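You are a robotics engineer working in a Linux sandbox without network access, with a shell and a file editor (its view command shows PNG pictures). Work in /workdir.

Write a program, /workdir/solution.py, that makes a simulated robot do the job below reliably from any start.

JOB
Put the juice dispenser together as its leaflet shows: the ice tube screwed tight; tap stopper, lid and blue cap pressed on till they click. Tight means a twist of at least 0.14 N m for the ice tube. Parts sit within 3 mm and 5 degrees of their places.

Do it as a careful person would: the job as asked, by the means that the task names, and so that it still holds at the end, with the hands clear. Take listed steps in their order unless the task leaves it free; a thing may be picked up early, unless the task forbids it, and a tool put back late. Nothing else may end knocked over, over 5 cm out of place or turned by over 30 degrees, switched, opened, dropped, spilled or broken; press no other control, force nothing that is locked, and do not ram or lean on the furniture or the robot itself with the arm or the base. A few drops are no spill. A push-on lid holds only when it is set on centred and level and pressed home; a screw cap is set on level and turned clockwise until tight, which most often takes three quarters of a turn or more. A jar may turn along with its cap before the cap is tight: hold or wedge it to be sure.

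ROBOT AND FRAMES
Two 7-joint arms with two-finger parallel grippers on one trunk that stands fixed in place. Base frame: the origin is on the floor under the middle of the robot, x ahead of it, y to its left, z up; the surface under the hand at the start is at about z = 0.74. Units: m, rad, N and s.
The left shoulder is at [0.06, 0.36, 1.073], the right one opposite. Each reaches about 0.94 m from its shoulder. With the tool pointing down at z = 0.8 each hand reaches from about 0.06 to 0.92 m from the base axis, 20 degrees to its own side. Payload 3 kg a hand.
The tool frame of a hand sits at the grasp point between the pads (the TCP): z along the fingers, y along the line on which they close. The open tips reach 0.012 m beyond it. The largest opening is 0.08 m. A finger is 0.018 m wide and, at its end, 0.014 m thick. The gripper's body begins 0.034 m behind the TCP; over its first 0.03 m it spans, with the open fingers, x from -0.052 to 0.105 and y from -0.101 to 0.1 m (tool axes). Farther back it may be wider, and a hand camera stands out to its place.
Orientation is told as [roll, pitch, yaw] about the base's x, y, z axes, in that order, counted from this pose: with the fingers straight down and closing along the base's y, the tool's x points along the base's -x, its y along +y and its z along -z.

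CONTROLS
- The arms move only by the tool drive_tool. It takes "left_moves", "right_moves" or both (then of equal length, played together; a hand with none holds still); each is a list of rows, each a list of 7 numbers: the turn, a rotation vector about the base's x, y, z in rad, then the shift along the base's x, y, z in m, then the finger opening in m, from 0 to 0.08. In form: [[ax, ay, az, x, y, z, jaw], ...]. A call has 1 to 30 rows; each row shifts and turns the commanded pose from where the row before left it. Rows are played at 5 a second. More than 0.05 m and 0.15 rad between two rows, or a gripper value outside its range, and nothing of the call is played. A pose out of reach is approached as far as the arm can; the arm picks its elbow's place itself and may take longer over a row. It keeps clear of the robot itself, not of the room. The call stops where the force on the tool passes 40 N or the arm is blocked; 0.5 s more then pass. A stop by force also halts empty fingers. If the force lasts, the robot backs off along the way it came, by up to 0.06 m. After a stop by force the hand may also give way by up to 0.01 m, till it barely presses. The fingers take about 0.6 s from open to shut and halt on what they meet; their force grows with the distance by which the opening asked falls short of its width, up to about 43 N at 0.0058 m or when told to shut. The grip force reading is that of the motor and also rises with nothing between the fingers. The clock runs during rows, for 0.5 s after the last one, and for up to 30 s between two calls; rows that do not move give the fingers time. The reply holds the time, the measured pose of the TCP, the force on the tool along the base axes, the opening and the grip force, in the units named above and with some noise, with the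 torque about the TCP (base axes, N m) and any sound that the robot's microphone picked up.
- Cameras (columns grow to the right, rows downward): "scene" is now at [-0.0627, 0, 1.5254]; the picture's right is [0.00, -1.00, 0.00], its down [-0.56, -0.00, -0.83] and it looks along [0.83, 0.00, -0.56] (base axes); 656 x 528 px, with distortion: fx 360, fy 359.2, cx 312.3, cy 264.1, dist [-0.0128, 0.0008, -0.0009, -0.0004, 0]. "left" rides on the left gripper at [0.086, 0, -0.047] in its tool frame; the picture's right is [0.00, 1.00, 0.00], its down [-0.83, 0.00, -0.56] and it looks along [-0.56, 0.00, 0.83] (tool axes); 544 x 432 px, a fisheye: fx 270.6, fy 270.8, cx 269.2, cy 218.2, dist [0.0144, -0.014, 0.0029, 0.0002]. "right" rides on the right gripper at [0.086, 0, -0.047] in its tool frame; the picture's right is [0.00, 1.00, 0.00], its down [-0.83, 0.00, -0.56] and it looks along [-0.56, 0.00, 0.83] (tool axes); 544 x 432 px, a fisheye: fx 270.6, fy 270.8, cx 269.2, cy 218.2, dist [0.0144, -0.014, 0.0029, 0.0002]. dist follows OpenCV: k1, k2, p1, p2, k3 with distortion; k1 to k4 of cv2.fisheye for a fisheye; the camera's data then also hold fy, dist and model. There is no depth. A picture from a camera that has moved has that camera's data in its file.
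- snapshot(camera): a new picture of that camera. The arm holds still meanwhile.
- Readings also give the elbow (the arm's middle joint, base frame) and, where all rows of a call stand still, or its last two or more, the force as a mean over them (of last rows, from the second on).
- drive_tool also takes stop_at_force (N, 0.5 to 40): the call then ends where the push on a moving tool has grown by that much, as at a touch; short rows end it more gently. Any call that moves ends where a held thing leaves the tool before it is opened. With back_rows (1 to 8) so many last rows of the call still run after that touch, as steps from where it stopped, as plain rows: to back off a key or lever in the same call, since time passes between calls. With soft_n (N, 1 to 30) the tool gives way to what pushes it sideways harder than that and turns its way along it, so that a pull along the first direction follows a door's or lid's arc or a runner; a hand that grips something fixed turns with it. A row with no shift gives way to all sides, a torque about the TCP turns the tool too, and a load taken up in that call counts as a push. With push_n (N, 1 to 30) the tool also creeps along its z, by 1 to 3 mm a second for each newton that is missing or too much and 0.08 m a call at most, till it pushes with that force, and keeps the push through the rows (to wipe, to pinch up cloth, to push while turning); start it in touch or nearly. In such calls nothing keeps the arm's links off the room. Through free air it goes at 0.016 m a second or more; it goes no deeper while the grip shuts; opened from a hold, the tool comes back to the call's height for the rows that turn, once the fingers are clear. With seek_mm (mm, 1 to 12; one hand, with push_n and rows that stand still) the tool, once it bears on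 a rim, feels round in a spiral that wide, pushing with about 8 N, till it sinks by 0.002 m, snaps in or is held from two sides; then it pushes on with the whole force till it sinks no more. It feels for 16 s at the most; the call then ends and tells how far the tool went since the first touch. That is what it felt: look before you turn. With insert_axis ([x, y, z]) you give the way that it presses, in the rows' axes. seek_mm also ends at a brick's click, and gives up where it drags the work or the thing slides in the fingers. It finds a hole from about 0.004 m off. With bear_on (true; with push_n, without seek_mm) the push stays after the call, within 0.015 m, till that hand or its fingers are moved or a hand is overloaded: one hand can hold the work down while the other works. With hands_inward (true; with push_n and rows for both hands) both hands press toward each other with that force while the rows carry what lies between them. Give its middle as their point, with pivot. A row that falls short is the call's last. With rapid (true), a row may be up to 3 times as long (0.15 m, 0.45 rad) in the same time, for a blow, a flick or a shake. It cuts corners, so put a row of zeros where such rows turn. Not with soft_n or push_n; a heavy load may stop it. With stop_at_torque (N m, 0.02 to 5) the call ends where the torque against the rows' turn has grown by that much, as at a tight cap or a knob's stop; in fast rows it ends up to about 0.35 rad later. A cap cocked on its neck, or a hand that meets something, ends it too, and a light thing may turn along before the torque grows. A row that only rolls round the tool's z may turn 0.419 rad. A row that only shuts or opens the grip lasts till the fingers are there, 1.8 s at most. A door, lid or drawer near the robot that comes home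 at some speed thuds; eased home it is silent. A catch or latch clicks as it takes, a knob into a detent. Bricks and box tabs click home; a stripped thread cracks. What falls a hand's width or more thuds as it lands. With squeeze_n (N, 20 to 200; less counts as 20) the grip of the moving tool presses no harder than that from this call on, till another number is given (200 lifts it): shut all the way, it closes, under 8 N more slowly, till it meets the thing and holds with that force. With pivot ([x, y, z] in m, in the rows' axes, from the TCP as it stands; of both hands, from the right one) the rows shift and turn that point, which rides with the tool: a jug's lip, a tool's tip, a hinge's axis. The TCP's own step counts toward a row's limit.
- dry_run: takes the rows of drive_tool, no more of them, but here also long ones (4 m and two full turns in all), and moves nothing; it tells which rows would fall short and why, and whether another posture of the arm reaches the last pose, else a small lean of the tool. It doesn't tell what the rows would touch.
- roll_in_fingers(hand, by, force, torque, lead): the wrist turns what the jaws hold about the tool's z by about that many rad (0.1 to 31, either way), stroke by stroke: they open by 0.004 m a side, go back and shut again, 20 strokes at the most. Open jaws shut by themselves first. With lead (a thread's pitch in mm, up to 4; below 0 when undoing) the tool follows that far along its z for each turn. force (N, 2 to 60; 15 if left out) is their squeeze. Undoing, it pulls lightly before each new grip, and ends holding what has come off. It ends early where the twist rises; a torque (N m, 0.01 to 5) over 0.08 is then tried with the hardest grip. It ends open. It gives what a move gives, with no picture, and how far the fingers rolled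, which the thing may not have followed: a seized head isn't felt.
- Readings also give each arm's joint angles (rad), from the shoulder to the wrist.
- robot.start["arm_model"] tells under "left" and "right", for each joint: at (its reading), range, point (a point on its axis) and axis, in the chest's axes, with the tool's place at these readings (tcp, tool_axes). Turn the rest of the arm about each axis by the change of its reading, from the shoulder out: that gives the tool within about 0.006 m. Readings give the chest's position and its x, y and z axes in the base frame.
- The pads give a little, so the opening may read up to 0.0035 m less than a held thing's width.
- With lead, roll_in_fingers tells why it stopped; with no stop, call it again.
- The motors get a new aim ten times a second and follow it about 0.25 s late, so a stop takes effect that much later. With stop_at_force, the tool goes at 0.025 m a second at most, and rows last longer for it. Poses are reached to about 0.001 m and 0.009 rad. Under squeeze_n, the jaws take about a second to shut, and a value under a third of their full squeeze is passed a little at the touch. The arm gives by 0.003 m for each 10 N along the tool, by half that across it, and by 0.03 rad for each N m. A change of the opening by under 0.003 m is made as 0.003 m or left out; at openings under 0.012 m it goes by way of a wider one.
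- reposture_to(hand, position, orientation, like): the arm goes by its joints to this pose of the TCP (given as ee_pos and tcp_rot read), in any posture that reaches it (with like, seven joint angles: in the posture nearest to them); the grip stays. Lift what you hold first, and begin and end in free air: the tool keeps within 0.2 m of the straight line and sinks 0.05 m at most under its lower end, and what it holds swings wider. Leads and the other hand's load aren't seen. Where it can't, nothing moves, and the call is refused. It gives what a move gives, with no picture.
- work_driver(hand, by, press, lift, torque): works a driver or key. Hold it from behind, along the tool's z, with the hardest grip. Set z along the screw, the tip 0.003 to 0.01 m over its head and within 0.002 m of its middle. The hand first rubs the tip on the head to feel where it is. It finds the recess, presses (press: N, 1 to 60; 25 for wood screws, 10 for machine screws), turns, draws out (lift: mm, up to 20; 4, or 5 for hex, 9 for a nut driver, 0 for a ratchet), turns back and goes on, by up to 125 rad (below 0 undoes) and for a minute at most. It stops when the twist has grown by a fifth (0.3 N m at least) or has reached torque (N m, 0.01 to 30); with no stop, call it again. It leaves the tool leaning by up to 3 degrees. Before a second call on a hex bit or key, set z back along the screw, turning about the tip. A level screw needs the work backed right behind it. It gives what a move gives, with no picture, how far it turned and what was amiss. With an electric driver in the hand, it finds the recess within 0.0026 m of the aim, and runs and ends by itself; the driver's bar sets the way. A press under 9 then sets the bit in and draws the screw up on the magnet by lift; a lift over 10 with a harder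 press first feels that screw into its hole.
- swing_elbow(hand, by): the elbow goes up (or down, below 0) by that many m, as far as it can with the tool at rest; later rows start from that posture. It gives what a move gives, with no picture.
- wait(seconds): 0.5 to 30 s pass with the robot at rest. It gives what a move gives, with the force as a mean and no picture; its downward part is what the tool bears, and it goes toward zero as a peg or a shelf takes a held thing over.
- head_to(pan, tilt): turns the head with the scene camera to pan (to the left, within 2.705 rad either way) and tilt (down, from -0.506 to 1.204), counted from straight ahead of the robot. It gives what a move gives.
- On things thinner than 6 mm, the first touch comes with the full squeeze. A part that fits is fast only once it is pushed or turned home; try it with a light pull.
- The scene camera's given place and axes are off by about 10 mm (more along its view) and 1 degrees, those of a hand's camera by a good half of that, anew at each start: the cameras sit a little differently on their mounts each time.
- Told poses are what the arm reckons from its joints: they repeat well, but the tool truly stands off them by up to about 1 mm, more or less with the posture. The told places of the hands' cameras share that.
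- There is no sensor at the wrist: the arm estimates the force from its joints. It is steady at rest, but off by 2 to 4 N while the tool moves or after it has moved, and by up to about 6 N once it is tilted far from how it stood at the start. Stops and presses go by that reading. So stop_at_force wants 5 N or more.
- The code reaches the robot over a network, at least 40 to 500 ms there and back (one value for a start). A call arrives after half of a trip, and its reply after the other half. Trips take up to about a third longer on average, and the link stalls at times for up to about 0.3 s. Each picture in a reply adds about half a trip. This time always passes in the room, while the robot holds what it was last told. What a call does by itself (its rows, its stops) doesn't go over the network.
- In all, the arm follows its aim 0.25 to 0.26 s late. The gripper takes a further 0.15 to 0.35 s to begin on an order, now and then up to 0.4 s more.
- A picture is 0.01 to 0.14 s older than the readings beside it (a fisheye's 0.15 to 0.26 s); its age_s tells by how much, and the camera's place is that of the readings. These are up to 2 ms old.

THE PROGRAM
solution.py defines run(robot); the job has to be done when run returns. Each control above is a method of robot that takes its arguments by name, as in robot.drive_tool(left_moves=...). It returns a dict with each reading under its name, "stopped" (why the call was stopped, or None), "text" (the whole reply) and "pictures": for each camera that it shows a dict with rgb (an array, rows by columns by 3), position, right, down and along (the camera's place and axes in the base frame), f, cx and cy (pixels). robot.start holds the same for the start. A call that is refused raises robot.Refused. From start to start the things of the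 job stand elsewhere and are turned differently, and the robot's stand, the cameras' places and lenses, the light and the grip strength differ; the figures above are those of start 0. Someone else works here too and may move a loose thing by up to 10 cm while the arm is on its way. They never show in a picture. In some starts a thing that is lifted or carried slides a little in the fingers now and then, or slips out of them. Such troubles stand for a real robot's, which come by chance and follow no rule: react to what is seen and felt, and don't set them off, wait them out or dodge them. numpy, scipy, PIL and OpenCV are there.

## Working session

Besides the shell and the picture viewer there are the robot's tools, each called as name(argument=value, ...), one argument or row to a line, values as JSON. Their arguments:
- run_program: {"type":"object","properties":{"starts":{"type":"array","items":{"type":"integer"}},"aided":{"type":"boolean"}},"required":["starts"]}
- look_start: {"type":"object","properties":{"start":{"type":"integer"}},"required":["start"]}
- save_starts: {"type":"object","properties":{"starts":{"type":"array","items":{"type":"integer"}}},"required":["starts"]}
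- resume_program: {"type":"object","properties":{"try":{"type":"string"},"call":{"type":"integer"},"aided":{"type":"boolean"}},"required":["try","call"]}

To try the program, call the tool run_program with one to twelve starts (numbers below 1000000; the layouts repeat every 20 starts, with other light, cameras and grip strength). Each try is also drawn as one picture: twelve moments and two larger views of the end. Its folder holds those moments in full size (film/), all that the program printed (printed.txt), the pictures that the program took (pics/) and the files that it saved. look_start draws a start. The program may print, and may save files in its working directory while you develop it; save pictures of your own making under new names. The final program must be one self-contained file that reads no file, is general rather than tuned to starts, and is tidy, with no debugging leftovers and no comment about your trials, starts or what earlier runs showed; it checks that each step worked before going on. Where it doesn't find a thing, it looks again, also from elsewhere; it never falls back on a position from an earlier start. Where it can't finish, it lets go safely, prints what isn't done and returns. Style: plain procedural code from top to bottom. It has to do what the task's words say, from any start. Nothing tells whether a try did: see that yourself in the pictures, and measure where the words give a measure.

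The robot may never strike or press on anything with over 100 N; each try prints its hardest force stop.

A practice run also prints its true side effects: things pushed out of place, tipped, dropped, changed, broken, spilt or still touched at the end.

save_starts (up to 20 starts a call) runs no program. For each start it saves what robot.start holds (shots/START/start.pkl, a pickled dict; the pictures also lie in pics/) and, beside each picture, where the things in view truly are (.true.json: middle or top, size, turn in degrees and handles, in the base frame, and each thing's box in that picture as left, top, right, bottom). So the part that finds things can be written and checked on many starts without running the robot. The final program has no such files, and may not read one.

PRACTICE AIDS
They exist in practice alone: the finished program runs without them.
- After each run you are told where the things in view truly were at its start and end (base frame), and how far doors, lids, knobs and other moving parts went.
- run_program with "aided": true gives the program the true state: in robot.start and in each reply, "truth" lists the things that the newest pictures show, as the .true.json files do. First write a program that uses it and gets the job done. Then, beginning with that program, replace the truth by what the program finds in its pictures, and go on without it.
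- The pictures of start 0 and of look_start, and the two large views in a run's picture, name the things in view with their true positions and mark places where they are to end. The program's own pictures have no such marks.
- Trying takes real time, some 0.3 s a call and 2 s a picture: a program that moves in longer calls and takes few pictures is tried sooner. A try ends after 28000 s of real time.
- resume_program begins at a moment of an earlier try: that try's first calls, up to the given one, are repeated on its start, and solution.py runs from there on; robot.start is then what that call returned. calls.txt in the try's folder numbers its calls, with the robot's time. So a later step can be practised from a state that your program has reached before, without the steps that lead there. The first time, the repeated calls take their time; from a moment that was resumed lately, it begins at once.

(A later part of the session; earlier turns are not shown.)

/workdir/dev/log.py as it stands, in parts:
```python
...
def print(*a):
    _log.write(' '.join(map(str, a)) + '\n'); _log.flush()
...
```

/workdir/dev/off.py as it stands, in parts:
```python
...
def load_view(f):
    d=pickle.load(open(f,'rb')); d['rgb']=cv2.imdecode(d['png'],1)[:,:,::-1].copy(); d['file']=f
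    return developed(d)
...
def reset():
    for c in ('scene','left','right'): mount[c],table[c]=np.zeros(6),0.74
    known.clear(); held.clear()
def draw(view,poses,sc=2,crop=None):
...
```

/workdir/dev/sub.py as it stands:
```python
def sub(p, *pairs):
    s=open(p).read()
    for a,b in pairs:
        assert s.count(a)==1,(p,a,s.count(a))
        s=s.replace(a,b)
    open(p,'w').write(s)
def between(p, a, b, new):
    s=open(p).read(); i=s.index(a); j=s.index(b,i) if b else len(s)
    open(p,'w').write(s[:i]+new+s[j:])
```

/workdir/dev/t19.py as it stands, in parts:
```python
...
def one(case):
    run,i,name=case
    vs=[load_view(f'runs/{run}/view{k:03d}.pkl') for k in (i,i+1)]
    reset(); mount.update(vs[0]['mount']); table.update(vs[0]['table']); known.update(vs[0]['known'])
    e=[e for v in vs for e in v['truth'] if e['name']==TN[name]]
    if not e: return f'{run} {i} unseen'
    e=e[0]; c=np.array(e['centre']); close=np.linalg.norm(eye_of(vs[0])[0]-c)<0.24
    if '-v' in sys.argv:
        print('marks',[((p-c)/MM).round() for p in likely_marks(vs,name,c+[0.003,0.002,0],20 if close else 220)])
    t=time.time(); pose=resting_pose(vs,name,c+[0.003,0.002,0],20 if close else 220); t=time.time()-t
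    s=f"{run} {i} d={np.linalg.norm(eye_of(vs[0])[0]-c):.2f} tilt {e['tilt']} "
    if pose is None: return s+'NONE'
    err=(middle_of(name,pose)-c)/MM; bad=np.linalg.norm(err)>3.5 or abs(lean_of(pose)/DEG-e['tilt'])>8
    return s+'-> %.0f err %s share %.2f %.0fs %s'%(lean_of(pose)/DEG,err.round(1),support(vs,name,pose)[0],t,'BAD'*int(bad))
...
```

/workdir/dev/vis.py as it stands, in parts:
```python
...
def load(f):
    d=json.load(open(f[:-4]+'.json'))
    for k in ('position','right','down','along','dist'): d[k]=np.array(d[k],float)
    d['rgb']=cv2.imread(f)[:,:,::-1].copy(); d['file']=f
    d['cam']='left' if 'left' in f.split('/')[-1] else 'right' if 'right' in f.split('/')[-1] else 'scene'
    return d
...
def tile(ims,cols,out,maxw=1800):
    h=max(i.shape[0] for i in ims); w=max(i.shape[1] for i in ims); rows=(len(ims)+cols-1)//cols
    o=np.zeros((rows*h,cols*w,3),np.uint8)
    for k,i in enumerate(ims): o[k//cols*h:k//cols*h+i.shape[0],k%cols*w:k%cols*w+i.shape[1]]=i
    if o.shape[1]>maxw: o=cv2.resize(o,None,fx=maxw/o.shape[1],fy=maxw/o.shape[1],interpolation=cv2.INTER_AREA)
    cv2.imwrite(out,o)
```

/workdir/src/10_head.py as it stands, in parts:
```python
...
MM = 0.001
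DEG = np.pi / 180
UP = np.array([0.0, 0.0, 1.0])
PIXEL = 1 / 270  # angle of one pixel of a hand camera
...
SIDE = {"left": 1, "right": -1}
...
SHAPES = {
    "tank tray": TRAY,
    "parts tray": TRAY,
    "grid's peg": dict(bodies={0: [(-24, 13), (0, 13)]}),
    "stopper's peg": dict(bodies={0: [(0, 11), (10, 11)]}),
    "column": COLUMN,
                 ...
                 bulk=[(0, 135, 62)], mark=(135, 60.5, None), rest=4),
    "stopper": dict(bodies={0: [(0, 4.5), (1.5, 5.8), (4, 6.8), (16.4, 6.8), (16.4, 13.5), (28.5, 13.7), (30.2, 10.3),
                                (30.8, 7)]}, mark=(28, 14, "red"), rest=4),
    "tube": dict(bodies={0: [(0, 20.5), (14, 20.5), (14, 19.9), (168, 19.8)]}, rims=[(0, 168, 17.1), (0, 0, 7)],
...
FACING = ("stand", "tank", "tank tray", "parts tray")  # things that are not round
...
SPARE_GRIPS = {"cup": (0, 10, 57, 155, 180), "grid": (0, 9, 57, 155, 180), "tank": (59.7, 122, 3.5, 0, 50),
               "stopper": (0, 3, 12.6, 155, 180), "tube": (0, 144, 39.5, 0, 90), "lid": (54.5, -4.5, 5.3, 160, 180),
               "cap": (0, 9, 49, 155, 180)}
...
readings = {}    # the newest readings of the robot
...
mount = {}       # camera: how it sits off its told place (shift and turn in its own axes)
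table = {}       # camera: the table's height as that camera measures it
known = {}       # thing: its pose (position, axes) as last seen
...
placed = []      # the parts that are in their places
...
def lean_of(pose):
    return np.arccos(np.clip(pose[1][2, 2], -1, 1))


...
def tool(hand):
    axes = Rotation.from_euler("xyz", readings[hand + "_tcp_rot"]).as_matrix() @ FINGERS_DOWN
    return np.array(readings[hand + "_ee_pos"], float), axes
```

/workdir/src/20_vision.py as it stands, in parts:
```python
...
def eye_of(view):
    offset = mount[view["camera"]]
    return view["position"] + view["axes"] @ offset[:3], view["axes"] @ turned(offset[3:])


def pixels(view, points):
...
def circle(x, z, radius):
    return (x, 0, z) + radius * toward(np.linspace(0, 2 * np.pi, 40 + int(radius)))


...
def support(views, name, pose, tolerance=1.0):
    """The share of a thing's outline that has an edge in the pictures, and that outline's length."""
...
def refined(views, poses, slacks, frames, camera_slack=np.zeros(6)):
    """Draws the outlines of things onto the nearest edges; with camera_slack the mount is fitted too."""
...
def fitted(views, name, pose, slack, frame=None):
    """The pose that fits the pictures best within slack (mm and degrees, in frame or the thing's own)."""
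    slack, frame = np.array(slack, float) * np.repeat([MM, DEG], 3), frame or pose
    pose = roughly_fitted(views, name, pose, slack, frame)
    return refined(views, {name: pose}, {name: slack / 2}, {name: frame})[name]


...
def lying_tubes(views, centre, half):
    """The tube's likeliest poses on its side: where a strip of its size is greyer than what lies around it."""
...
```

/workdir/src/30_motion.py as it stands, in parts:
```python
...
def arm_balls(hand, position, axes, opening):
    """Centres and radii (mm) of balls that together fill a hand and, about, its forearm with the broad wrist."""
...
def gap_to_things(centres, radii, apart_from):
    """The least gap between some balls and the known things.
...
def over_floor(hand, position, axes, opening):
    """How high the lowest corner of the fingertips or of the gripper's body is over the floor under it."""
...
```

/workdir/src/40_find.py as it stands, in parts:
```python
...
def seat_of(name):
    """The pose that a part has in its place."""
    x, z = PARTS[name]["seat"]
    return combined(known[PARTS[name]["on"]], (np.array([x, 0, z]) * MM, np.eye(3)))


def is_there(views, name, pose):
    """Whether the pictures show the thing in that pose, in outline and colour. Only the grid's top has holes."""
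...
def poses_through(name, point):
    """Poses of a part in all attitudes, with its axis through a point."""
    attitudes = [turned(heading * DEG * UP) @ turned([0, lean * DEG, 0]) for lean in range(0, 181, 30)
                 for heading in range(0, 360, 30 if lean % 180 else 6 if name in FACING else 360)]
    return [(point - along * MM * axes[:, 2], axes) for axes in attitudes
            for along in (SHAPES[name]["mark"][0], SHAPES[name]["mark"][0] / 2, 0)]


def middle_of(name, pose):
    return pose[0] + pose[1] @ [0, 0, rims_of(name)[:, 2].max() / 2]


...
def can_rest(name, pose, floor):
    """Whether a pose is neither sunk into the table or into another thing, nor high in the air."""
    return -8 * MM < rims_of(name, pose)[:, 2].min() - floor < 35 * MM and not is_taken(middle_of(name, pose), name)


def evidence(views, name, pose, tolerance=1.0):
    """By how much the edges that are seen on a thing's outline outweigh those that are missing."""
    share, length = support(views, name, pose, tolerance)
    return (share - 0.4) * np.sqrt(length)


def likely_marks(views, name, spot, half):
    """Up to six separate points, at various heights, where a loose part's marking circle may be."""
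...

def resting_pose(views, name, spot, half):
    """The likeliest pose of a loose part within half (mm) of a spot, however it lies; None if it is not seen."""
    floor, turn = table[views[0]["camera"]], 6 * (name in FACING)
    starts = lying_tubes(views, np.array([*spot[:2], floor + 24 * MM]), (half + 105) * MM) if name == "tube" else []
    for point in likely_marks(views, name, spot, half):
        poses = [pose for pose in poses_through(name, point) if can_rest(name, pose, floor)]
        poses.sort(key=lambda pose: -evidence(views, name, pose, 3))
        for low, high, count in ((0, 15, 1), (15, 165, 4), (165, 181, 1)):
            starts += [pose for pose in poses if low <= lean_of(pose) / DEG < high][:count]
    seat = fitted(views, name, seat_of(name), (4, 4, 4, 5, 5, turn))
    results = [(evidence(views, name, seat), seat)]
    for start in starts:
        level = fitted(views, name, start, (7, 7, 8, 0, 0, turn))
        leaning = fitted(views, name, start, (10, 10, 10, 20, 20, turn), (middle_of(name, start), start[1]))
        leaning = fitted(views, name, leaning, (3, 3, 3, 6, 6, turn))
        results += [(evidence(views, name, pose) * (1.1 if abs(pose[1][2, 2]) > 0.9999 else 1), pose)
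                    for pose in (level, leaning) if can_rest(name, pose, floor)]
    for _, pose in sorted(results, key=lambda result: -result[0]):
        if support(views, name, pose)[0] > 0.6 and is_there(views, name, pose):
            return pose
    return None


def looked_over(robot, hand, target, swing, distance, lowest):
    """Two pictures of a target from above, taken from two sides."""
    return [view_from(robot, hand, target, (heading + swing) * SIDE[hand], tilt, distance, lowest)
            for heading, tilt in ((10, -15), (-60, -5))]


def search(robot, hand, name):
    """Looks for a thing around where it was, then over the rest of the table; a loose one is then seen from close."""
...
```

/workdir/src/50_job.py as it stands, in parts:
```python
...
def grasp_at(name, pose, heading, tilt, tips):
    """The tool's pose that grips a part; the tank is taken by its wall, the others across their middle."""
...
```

```bash
cd /workdir && sed -i 's/Pool(8)/Pool(2)/' dev/t19.py; export OMP_NUM_THREADS=1 OPENBLAS_NUM_THREADS=1; python3 dev/t19.py -v 031_start215:36 031_start215:28 031_start216:30 031_start208:24 | cut -c1-220
```

```text
marks [array([-8., -4.,  3.]), array([-5., -4., -9.]), array([-8., -4., 23.]), array([-17.,   3.,  37.]), array([-14., -18.,  37.]), array([ 23., -18.,   3.])]
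031_start215 28 d=0.14 tilt 90 NONE
marks [array([-9., -2.,  3.]), array([-6.,  1., -9.]), array([-9., -2., 23.]), array([-15.,   4.,  37.]), array([-12., -18.,  37.]), array([ 7., 17., 37.])]
031_start215 36 d=0.15 tilt 90 NONE
marks [array([-5.,  1., 11.]), array([ 0., -2., -9.]), array([-11.,   3.,  23.]), array([-14.,   2.,  37.]), array([21., 16., 37.]), array([  8., -18.,  37.])]
      is_there [ 341.02 -132.04  781.6 ] 141 {'share': 0.64, 'length': 460.22, 'contrast': 1.0}
031_start216 30 d=0.15 tilt 40 -> 141 err [-9.2 -0.1 10.7] share 0.64 17s BAD
marks [array([ 7., -2.,  6.]), array([ 6.,  1., -6.]), array([ 8., -5., 26.]), array([187.,  -4.,  26.]), array([ 8., -7., 40.]), array([179.,  -6.,  40.])]
      is_there [ 570.49 -107.69  776.94] 169 {'share': 0.62, 'length': 264.97, 'contrast': 1.0}
031_start208 24 d=0.37 tilt 63 -> 169 err [ 3.3 -1.3  5.8] share 0.62 18s BAD
```

```bash
cd /workdir && python3 - <<'E'
exec(open('dev/sub.py').read())
between('src/40_find.py','def resting_pose(','def looked_over(','''def resting_pose(views, name, spot, half):
    """The likeliest pose of a loose part within half (mm) of a spot, however it lies; None if it is not seen."""
    floor, turn = table[views[0]["camera"]], 6 * (name in FACING)
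    starts = lying_tubes(views, np.array([*spot[:2], floor + 24 * MM]), (half + 105) * MM) if name == "tube" else []
    starts += [known[name]] if name in known else []
    for point in likely_marks(views, name, spot, half):
        tolerance = 3.5 * MM / (np.linalg.norm(point - eye_of(views[0])[0]) * PIXEL)
        poses = [pose for pose in poses_through(name, point) if can_rest(name, pose, floor)]
        poses.sort(key=lambda pose: -evidence(views, name, pose, tolerance))
        for low, high, count in ((0, 15, 1), (15, 165, 4), (165, 181, 1)):
            starts += [pose for pose in poses if low <= lean_of(pose) / DEG < high][:count]

    def settled(pose):
        pose = fitted(views, name, pose, (10, 10, 10, 20, 20, turn), (middle_of(name, pose), pose[1]))
        return fitted(views, name, pose, (3, 3, 3, 6, 6, turn))

    def ranked(poses):
        return sorted((pose for pose in poses if can_rest(name, pose, floor)),
                      key=lambda pose: -evidence(views, name, pose) * (1.1 if abs(pose[1][2, 2]) > 0.9999 else 1))

    poses = ranked([fitted(views, name, start, (7, 7, 8, 0, 0, turn)) for start in starts] + [*map(settled, starts)])
    poses = ranked(poses + [*map(settled, poses[:8])])
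    seat = fitted(views, name, seat_of(name), (4, 4, 4, 5, 5, turn))
    for pose in sorted([seat, *poses[:12]], key=lambda pose: -evidence(views, name, pose)):
        if support(views, name, pose)[0] > 0.6 and is_there(views, name, pose):
            return pose
    return None


''')
sub('src/40_find.py',('''    return [(point - along * MM * axes[:, 2], axes) for axes in attitudes
            for along in (SHAPES[name]["mark"][0], SHAPES[name]["mark"][0] / 2, 0)]''','''    return [(point - share * SHAPES[name]["mark"][0] * MM * axes[:, 2], axes)
            for axes in attitudes for share in (1, 0.8, 0.4, 0)]'''))
s=open('src/40_find.py').read()
s=s.replace('''    def ranked(poses):
        return sorted((pose for pose in poses if can_rest(name, pose, floor)),
                      key=lambda pose: -evidence(views, name, pose) * (1.1 if abs(pose[1][2, 2]) > 0.9999 else 1))

    poses = ranked([fitted(views, name, start, (7, 7, 8, 0, 0, turn)) for start in starts] + [*map(settled, starts)])
    poses = ranked(poses + [*map(settled, poses[:8])])
    seat = fitted(views, name, seat_of(name), (4, 4, 4, 5, 5, turn))
    for pose in sorted([seat, *poses[:12]], key=lambda pose: -evidence(views, name, pose)):
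''','''    def doubt(pose):
        return -evidence(views, name, pose) * (1.1 if abs(pose[1][2, 2]) > 0.9999 else 1)

    poses = [fitted(views, name, start, (7, 7, 8, 0, 0, turn)) for start in starts] + [*map(settled, starts)]
    poses += [*map(settled, sorted(poses, key=doubt)[:8])]
    poses = [pose for pose in poses if can_rest(name, pose, floor)]
    for pose in sorted([*poses, fitted(views, name, seat_of(name), (4, 4, 4, 5, 5, turn))], key=doubt):
''')
open('src/40_find.py','w').write(s)
E
sed -i "s/known.update(vs\[0\]\['known'\])/known.update(vs[0]['known']); known.pop(name,None)/" dev/t19.py
export OMP_NUM_THREADS=1 OPENBLAS_NUM_THREADS=1; time python3 dev/t19.py
```

```text
031_start215 26 d=0.35 tilt 90 -> 96 err [ 1.2 -0.5  0.4] share 0.82 23s 
031_start215 28 d=0.14 tilt 90 NONE
031_start215 30 d=0.35 tilt 90 NONE
031_start215 32 d=0.15 tilt 90 NONE
031_start215 34 d=0.35 tilt 90 -> 95 err [ 1.4 -1.1  0.6] share 0.84 23s 
031_start215 36 d=0.15 tilt 90 NONE
031_start215 38 d=0.36 tilt 90 -> 95 err [ 1.2 -1.   0.1] share 0.85 22s 
031_start215 40 d=0.15 tilt 90 NONE
031_start215 42 d=0.41 tilt 90 -> 97 err [ 0.9 -0.1  1.3] share 0.87 21s 
031_start215 44 d=0.15 tilt 90 NONE
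031_start215 46 d=0.35 tilt 90 -> 93 err [ 1.8 -1.4  1.3] share 0.85 22s 
031_start215 48 d=0.15 tilt 90 NONE
031_start215 50 d=0.37 tilt 90 -> 90 err [ 1.5 -0.4 -0. ] share 0.77 23s 
031_start215 52 d=0.15 tilt 90 -> 90 err [ 0.7 -0.8 -1.1] share 0.75 22s 
031_start215 54 d=0.35 tilt 180 -> 180 err [-0.4 -0.7  2. ] share 0.79 22s 
031_start215 56 d=0.35 tilt 180 -> 180 err [-0.7 -0.8  3.9] share 0.79 23s BAD
031_start215 58 d=0.40 tilt 180 -> 174 err [-1.4  0.5  3.6] share 0.81 21s BAD
031_start215 60 d=0.15 tilt 180 -> 177 err [-1.3 -0.9  0.8] share 0.66 21s 
031_start215 69 d=0.34 tilt 175 -> 179 err [ 0.3 -0.5  1. ] share 0.72 20s 
031_start215 71 d=0.13 tilt 175 -> 179 err [-0.  -0.5 -0.7] share 0.65 22s 
031_start215 74 d=0.35 tilt 175 -> 180 err [ 0.2 -0.5  1.1] share 0.70 22s 
031_start215 76 d=0.13 tilt 175 -> 179 err [-0.2 -0.2 -0.6] share 0.64 23s 
029_start36 32 d=0.39 tilt 90 -> 83 err [-1.   0.2  2.3] share 0.78 22s 
029_start36 34 d=0.16 tilt 90 -> 90 err [-1.  -0.1  0.3] share 0.81 22s 
029_start36 36 d=0.37 tilt 90 -> 84 err [-0.4  0.   1.2] share 0.77 22s 
029_start36 38 d=0.16 tilt 90 -> 90 err [-0.7  0.1 -0.2] share 0.81 23s 
029_start36 42 d=0.16 tilt 90 -> 91 err [-0.5 -0.1 -0.1] share 0.81 22s 
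030_start36 0 d=0.43 tilt 90 -> 80 err [ 2.5  1.7 -3.2] share 0.70 22s BAD
030_start36 2 d=0.18 tilt 90 -> 90 err [-0.7 -0.4  1.7] share 0.75 21s 
030_start36 4 d=0.37 tilt 90 -> 83 err [ 0.5 -0.7  1.5] share 0.74 23s 
030_start36 6 d=0.16 tilt 90 -> 91 err [-0.  -0.3  0.8] share 0.79 25s 
030_start36 9 d=0.37 tilt 90 NONE
030_start36 15 d=0.16 tilt 90 -> 91 err [-0.2 -0.5  0.9] share 0.79 23s 
030_start36 23 d=0.26 tilt 90 -> 88 err [-0.1 -0.6  1.1] share 0.75 26s 
031_start216 28 d=0.16 tilt 40 -> 0 err [-4.6  0.5 -2.1] share 0.69 21s BAD
031_start216 30 d=0.15 tilt 40 -> 139 err [-9.3  0.1 10.4] share 0.67 22s BAD
031_start216 33 d=0.18 tilt 40 -> 145 err [-9.  -0.1 12. ] share 0.66 22s BAD
031_start216 35 d=0.14 tilt 40 -> 43 err [ 0.   0.5 -0.1] share 0.73 19s 
031_start208 24 d=0.37 tilt 63 -> 167 err [ 3.2 -1.7  7.4] share 0.62 21s BAD
031_start208 26 d=0.17 tilt 63 -> 65 err [-0.3  0.2  0.8] share 0.83 21s 
real	7m33.008s
user	14m41.546s
sys	0m6.352s
```

```bash
cd /workdir && cat > dev/t20.py <<'E'
import sys; sys.path.insert(0,'dev')
from off import *
ims=[]
for run,i in (('031_start215',28),('031_start215',36),('031_start215',52)):
    vs=[load_view(f'runs/{run}/view{k:03d}.pkl') for k in (i,i+1)]
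    reset(); mount.update(vs[0]['mount']); table.update(vs[0]['table']); known.update(vs[0]['known'])
    name='stopper'; p=known[name]
    for k in range(3):
        print(i,lean_of(p)/DEG,middle_of(name,p)/MM,[np.round(support([v],name,p),2) for v in vs],can_rest(name,p,table['right']),is_there(vs,name,p))
        p=fitted(vs,name,p,(3,3,3,6,6,0))
    for v in vs: ims.append(draw(v,{name:p},4,50))
tile(ims,3,'dev/a.png')
E
python3 dev/t20.py
```

```text
28 95.35806493278439 [447.23  51.71 757.77] [array([  0.43, 214.67]), array([  0.5 , 211.96])] True False
28 90.1409290406293 [445.74  51.82 756.79] [array([  0.67, 211.32]), array([  0.66, 210.08])] True True
28 90.20401678949014 [445.78  51.82 756.7 ] [array([  0.66, 211.19]), array([  0.67, 209.19])] True True
36 95.51857973318121 [451.36  26.87 758.62] [array([  0.55, 206.23]), array([  0.56, 218.17])] True True
36 90.41267326724072 [450.55  26.83 758.04] [array([  0.71, 210.01]), array([  0.72, 215.44])] True True
36 90.39289610696868 [450.57  26.88 757.96] [array([  0.71, 209.9 ]), array([  0.7 , 213.97])] True True
52 86.19115231704598 [451.49  26.92 759.61] [array([  0.43, 210.18]), array([  0.32, 278.76])] True False
52 89.63744855047078 [450.64  27.23 756.78] [array([  0.72, 206.22]), array([  0.69, 275.27])] True True
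52 89.62052336947501 [450.64  27.22 756.77] [array([  0.71, 206.21]), array([  0.69, 275.25])] True True
```

View /workdir/dev/a.png

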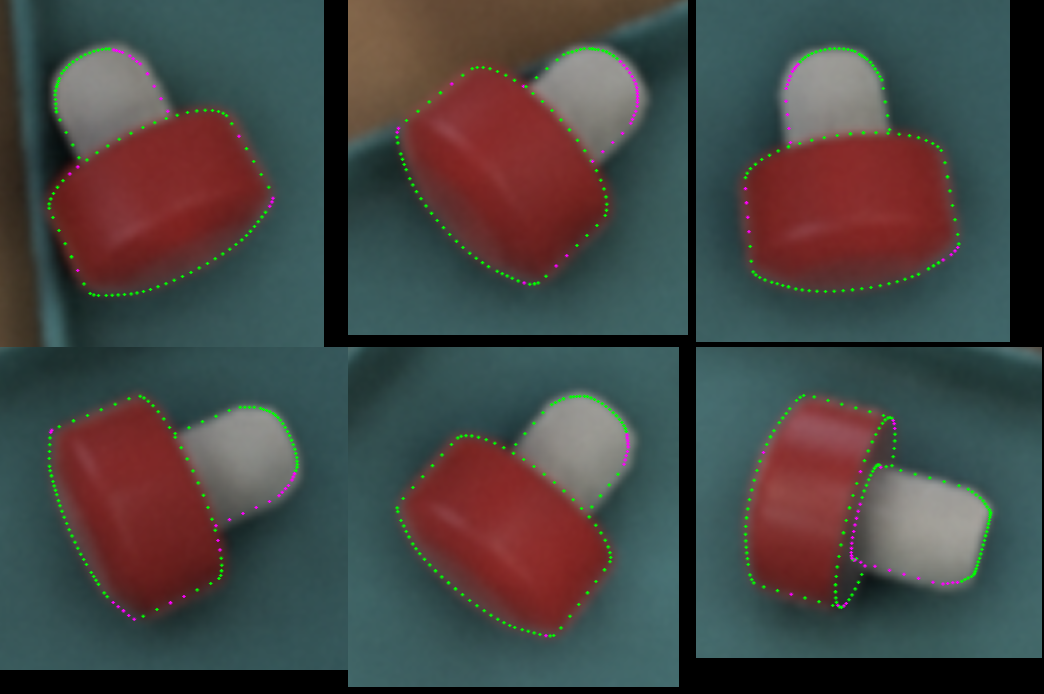

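```bash
cd /workdir && cat > dev/t21.py <<'E'
import sys; sys.path.insert(0,'dev')
from off import *
name='stopper'; sets=[]
for run,i,k in (('031_start215',28,28),('031_start215',36,36),('031_start215',52,54),('029_start36',42,44),('030_start36',15,17),('031_start208',26,28)):
    vs=[load_view(f'runs/{run}/view{j:03d}.pkl') for j in (i,i+1)]
    kn=pickle.load(open(f'runs/{run}/view{k:03d}.pkl','rb'))['known']
    if k==54: kn=vs[0]['known']
    sets.append([vs,dict(kn)])
def use(s): reset(); mount.update(s[0][0]['mount']); table.update(s[0][0]['table']); known.update(s[1])
def shape(x):
    r0,z1,r1,z2,r2,zh,rh,zt,rt,ztop=x
    SHAPES[name]['bodies']={0:[(0,r0),(z1,r1),(z2,r2),(zh,r2),(zh,rh),(zt,rt),(ztop-0.6,10.3),(ztop,7)]}
def score(x,refit=False):
    shape(x); t=0
    for s in sets:
        use(s); p=known[name]
        if refit: p=fitted(s[0],name,p,(3,3,3,6,6,0))
        p=refined(s[0],{name:p},{name:np.array([1e-3]*3+[0.03,0.03,0])},{name:p})[name]
        if refit: s[1][name]=p
        t+=support(s[0],name,p)[0]
    return t/len(sets)
x=np.array([4.5,1.5,5.8,4,6.8,16.4,13.5,28.5,13.7,30.8]); score(x,True); best=score(x,True); print(best)
for step in (0.5,0.25):
    for i in range(len(x)):
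        for sg in (1,-1):
            while True:
                y=x.copy(); y[i]+=sg*step; s=score(y)
                if s>best+0.002: x,best=y,s
                else: break
    best=score(x,True); print(x,best)
E
export OMP_NUM_THREADS=1 OPENBLAS_NUM_THREADS=1; time python3 dev/t21.py
```

```text
0.763767628600229
[ 5.5  1.   6.3  3.5  7.3 16.4 14.  28.  13.7 30.8] 0.8338897051624627
[ 5.5   1.    6.3   3.25  7.3  16.4  14.   28.   13.7  30.8 ] 0.8333995641724208
real	0m17.646s
user	0m17.489s
sys	0m0.148s
```

```bash
cd /workdir && python3 - <<'E'
exec(open('dev/sub.py').read())
sub('src/10_head.py',('''[(0, 4.5), (1.5, 5.8), (4, 6.8), (16.4, 6.8), (16.4, 13.5), (28.5, 13.7), (30.2, 10.3),
                                (30.8, 7)]}''','''[(0, 5.5), (1, 6.3), (3.3, 7.3), (16.4, 7.3), (16.4, 13.9), (28.2, 13.7), (30.2, 10.3),
                                (30.8, 7)]}'''),('"stopper": (0, 3, 12.6, 155, 180)','"stopper": (0, 3, 13.5, 155, 180)'))
E
cat dev/t11.py | head -30; cat > dev/t22.py <<'E'
import sys; sys.path.insert(0,'dev')
from off import *
import off
v=load_view('runs/031_start215/view053.pkl'); reset(); mount.update(v['mount']); table.update(v['table']); known.update(v['known']); placed.extend(['cup','grid','tank'])
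name='stopper'; known[name]=fitted([v],name,known[name],(3,3,3,6,6,0))
print(known[name])
res=[]
for h in range(0,360,3):
    for t in (50,62,75,85):
        g=grasp_at(name,known[name],h*DEG,t*DEG,15)
        if g[1][2,2]<-0.5:
            c,r=arm_balls('right',*g,0.046)
            gaps=[gap_to_things(c[i:i+1],r[i:i+1],(name,"stopper's peg"))/MM for i in range(len(c))]
            res.append((round(min(min(gaps),8+3*over_floor('right',*g,0.046)/MM),1),h,t,round(min(gaps),1),int(np.argmin(gaps)),round(over_floor('right',*g,0.046)/MM,1),g[1][:,2].round(2).tolist()))
for r in sorted(res)[::-1][:8]: print(r)
E
python3 dev/t22.py
```

```text
import sys; sys.path.insert(0,'dev')
import off
from off import *
off.can_follow=lambda *a: True
last={}
off.trace=lambda tag,n,p,**k: last.update({tag:k})
v=load_view('runs/027_start24/view012.pkl')
def setup():
    reset(); table.update(v['table']); known.update(v['known']); home.update({n:known[n] for n in PARTS}); placed.clear()
    jaw.update(left=0.06,right=0.06)
    for h in SIDE: readings.update({h+'_ee_pos':[0.4,0.38*SIDE[h],1.1],h+'_tcp_rot':[0,0,0]})
for name,lean in (('cup',90),('cup',20),('cup',180),('grid',30),('grid',160),('stopper',90),('stopper',180),('tube',90),('lid',15),('lid',180),('lid',165),('cap',90),('cap',180),('tank',90),('tank',11)):
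    out=[]
    for heading in range(0,360,45):
        setup()
        order=list(PARTS)
        for n in order[:order.index(name)]: known[n]=seat_of(n); placed.append(n)
        axes=turned(heading*DEG*UP)@turned([0,lean*DEG,0])
        spot=home['cup'][0] if name in('cup','grid','stopper') else home['lid'][0] if name in ('lid','cap') else known['tank tray'][0]+[0,-0.03,0.004]
        pose=np.zeros(3),axes; pose=(spot*[1,1,0]-middle_of(name,pose)*[1,1,0]+(table['right']+0.004-(rims_of(name)@axes[2]).min())*UP,axes)
        known[name]=pose; t=time.time()
        g=usual_grip(None,name)
        if g: k=last['grasp']; out.append('U%d/%d r%d'%(k['how'][0],k['how'][1],k['room']))
        else:
            try:
                g=spare_grip(None,name); out.append('S%d/%d'%(last['spare']['cost'],np.degrees(np.arccos(np.clip(-g[1][2,2],-1,1))))+('+%d'%poses_at_home(name,g,0.05)[0][0] if name in TALL else ''))
            except RuntimeError: out.append('X%s'%(int(last['spare']['cost']) if 'spare' in last else ''))
        last.clear()
    print(name,lean,' | '.join(out),'%.1fs'%(time.time()-t))
(array([0.47, 0.03, 0.76]), array([[-0.03, -0.04, -1.  ],
       [-0.03, -1.  ,  0.04],
       [-1.  ,  0.03,  0.02]]))
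(np.float64(-3.9), 183, 85, np.float64(-3.9), 3, np.float64(-2.5), [0.06, -0.1, -0.99])
(np.float64(-3.9), 183, 75, np.float64(-3.9), 3, np.float64(-3.7), [0.23, -0.1, -0.97])
(np.float64(-4.2), 180, 85, np.float64(-4.2), 3, np.float64(-0.8), [0.06, -0.05, -1.0])
(np.float64(-4.2), 180, 75, np.float64(-4.2), 3, np.float64(-2.0), [0.23, -0.05, -0.97])
(np.float64(-4.3), 180, 62, np.float64(-4.3), 3, np.float64(-2.9), [0.45, -0.06, -0.89])
(np.float64(-4.3), 180, 50, np.float64(-4.3), 3, np.float64(-3.1), [0.62, -0.06, -0.78])
(np.float64(-4.3), 171, 85, np.float64(-4.3), 3, np.float64(-3.2), [0.07, 0.11, -0.99])
(np.float64(-4.4), 174, 50, np.float64(-4.4), 3, np.float64(-3.8), [0.63, 0.02, -0.78])
```

```bash
cd /workdir && python3 - <<'E'
import sys; sys.path.insert(0,'dev')
from off import *
ims=[]
for k in (0,3,7):
    S=pickle.load(open(f'shots/{k}/start.pkl','rb')); readings.update(S); reset()
    p=S['pictures']['scene']; v=dict(p,camera='scene',axes=np.column_stack([p['right'],p['down'],p['along']]))
    im=cv2.resize(p['rgb'][:,:,::-1],None,fx=3,fy=3,interpolation=cv2.INTER_CUBIC)
    for h in SIDE:
        c,r=arm_balls(h,*tool(h),0.08); u=pixels(v,c)*3; d=(c-v['position'])@v['axes'][:,2]
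        for q,rr,dd in zip(u,r,d): cv2.circle(im,tuple(map(int,q)),int(rr*MM/dd*p['f']*3),(0,255,0),1)
        q=pixels(v,tool(h)[0]+0.1*UP)*3; x=int(np.clip(q[0],280,1968-280)); y=int(np.clip(q[1],280,1300))
        ims.append((h,x,y))
    ims[-2:]=[im[y-280:y+280,x-280:x+280] for h,x,y in ims[-2:]]
cv2.imwrite('dev/a.png',np.vstack([np.hstack(ims[0::2]),np.hstack(ims[1::2])]))
E
```

```text
(no output)
```

View /workdir/dev/a.png

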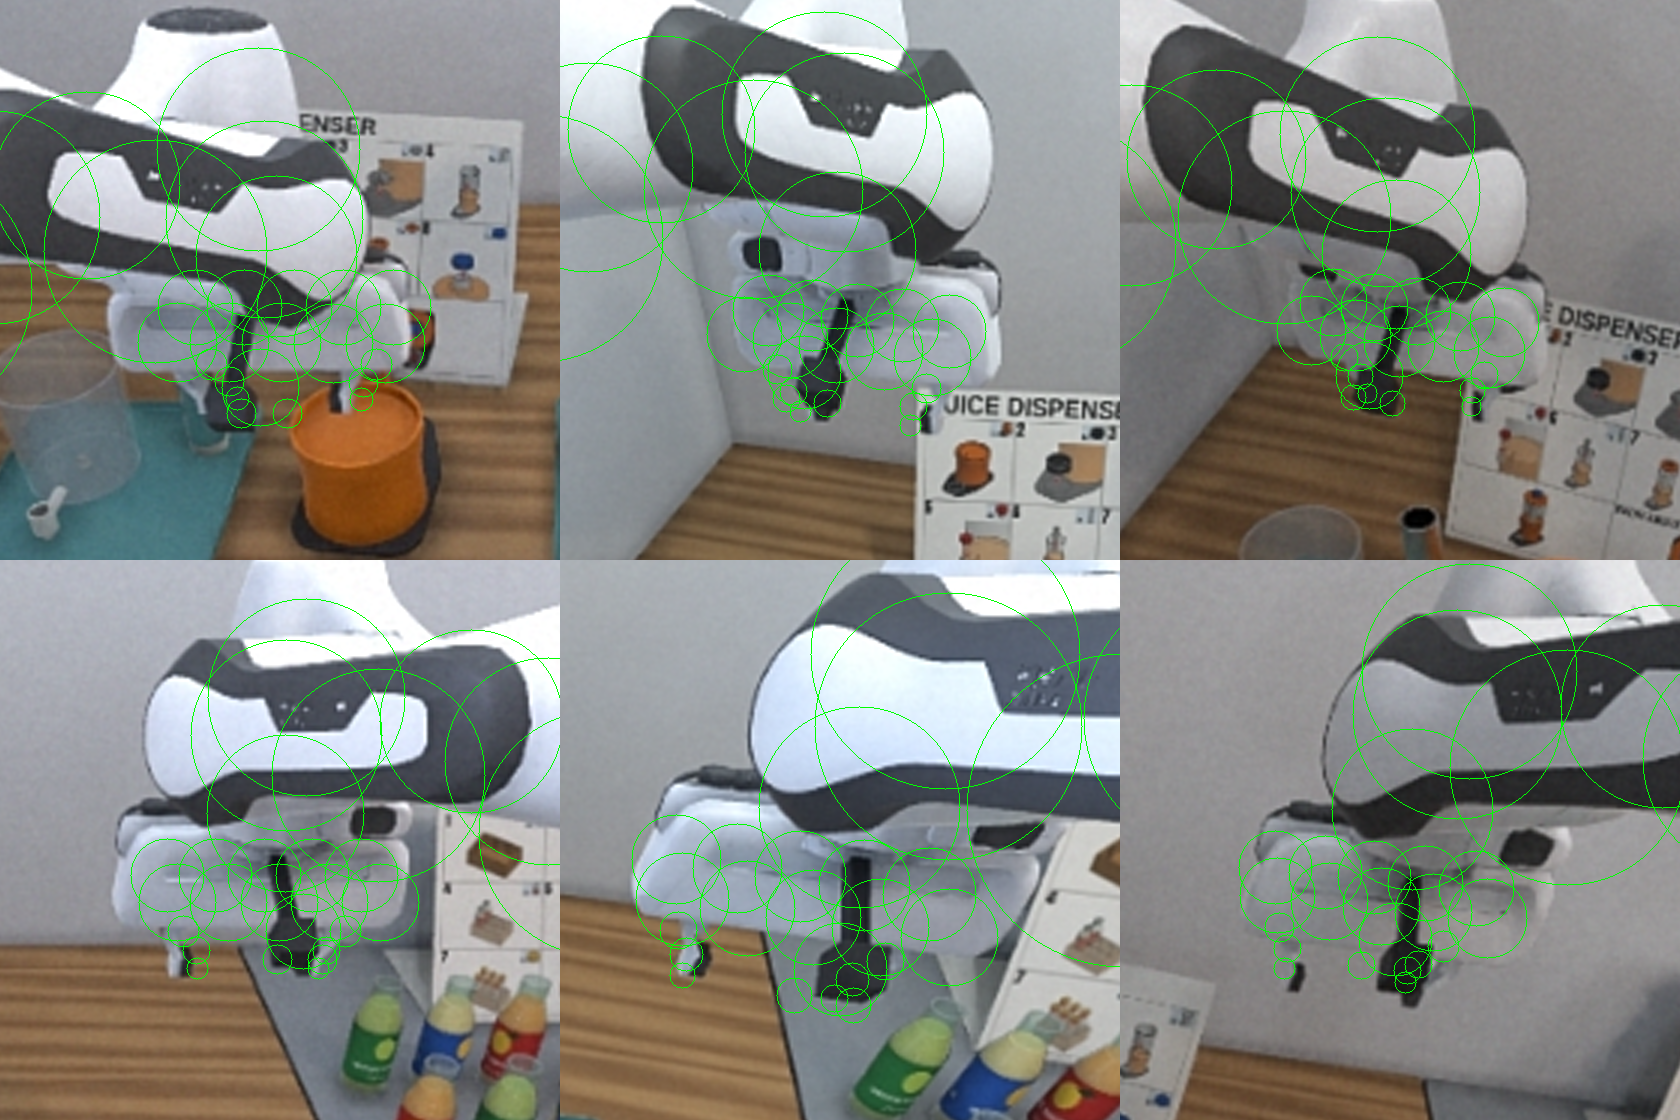

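```bash
cd /workdir && ls && ls src dev runs | head -120 && wc -l src/*.py
```

```text
__pycache__
dev
moves.txt
pics
runs
shots
solution.py
src
src_v1
src_v2
start0
trace.txt
dev:
a.png
aided.py
b.png
ba.py
base.py
c.png
cal.pkl
cams.py
d.png
ev.py
ev2.py
fk.py
geo.py
ik.py
lab1.py
lab2.py
lab3.py
lab4.py
log.py
mk.sh
mk3.sh
mk4.sh
mv.sh
o1.txt
o2.txt
off.py
ortho.py
ov.py
shapes.py
sheet.py
sheet0.png
sheet1.png
sheet2.png
sheet3.png
shp.py
side.py
st.py
sub.py
t1.py
t10.py
t11.py
t12.py
t13.py
t14.py
t15.py
t16.py
t17.py
t18.py
t19.py
t2.py
t20.py
t21.py
t22.py
t3.py
t4.py
t5.py
t6.py
t7.py
t8.py
t9.py
t_survey.py
tab.py
tr.sh
view.py
vis.py

runs:
002_start1
003_start7
004_start3
005_start3
006_start3
007_start1
008_start1
009_start1
010_start1
011_start0
012_start3
013_start1
014_start0
014_start12
014_start17
014_start2
014_start5
014_start8
015_start1
015_start3
016_start1
016_start3
017_start1
017_start3
018_start1
018_start3
019_start1
019_start3
020_start1
020_start8
021_start0
021_start10
021_start2
021_start4
021_start5
021_start6
021_start7
021_start9
022_start11
022_start2
022_start5
022_start7
023_start11
023_start12
023_start13
023_start14
023_start15
023_start16
023_start17
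023_start18
023_start19
023_start2
  165 src/10_head.py
  316 src/20_vision.py
  276 src/30_motion.py
  259 src/40_find.py
  493 src/50_job.py
 1509 total
```

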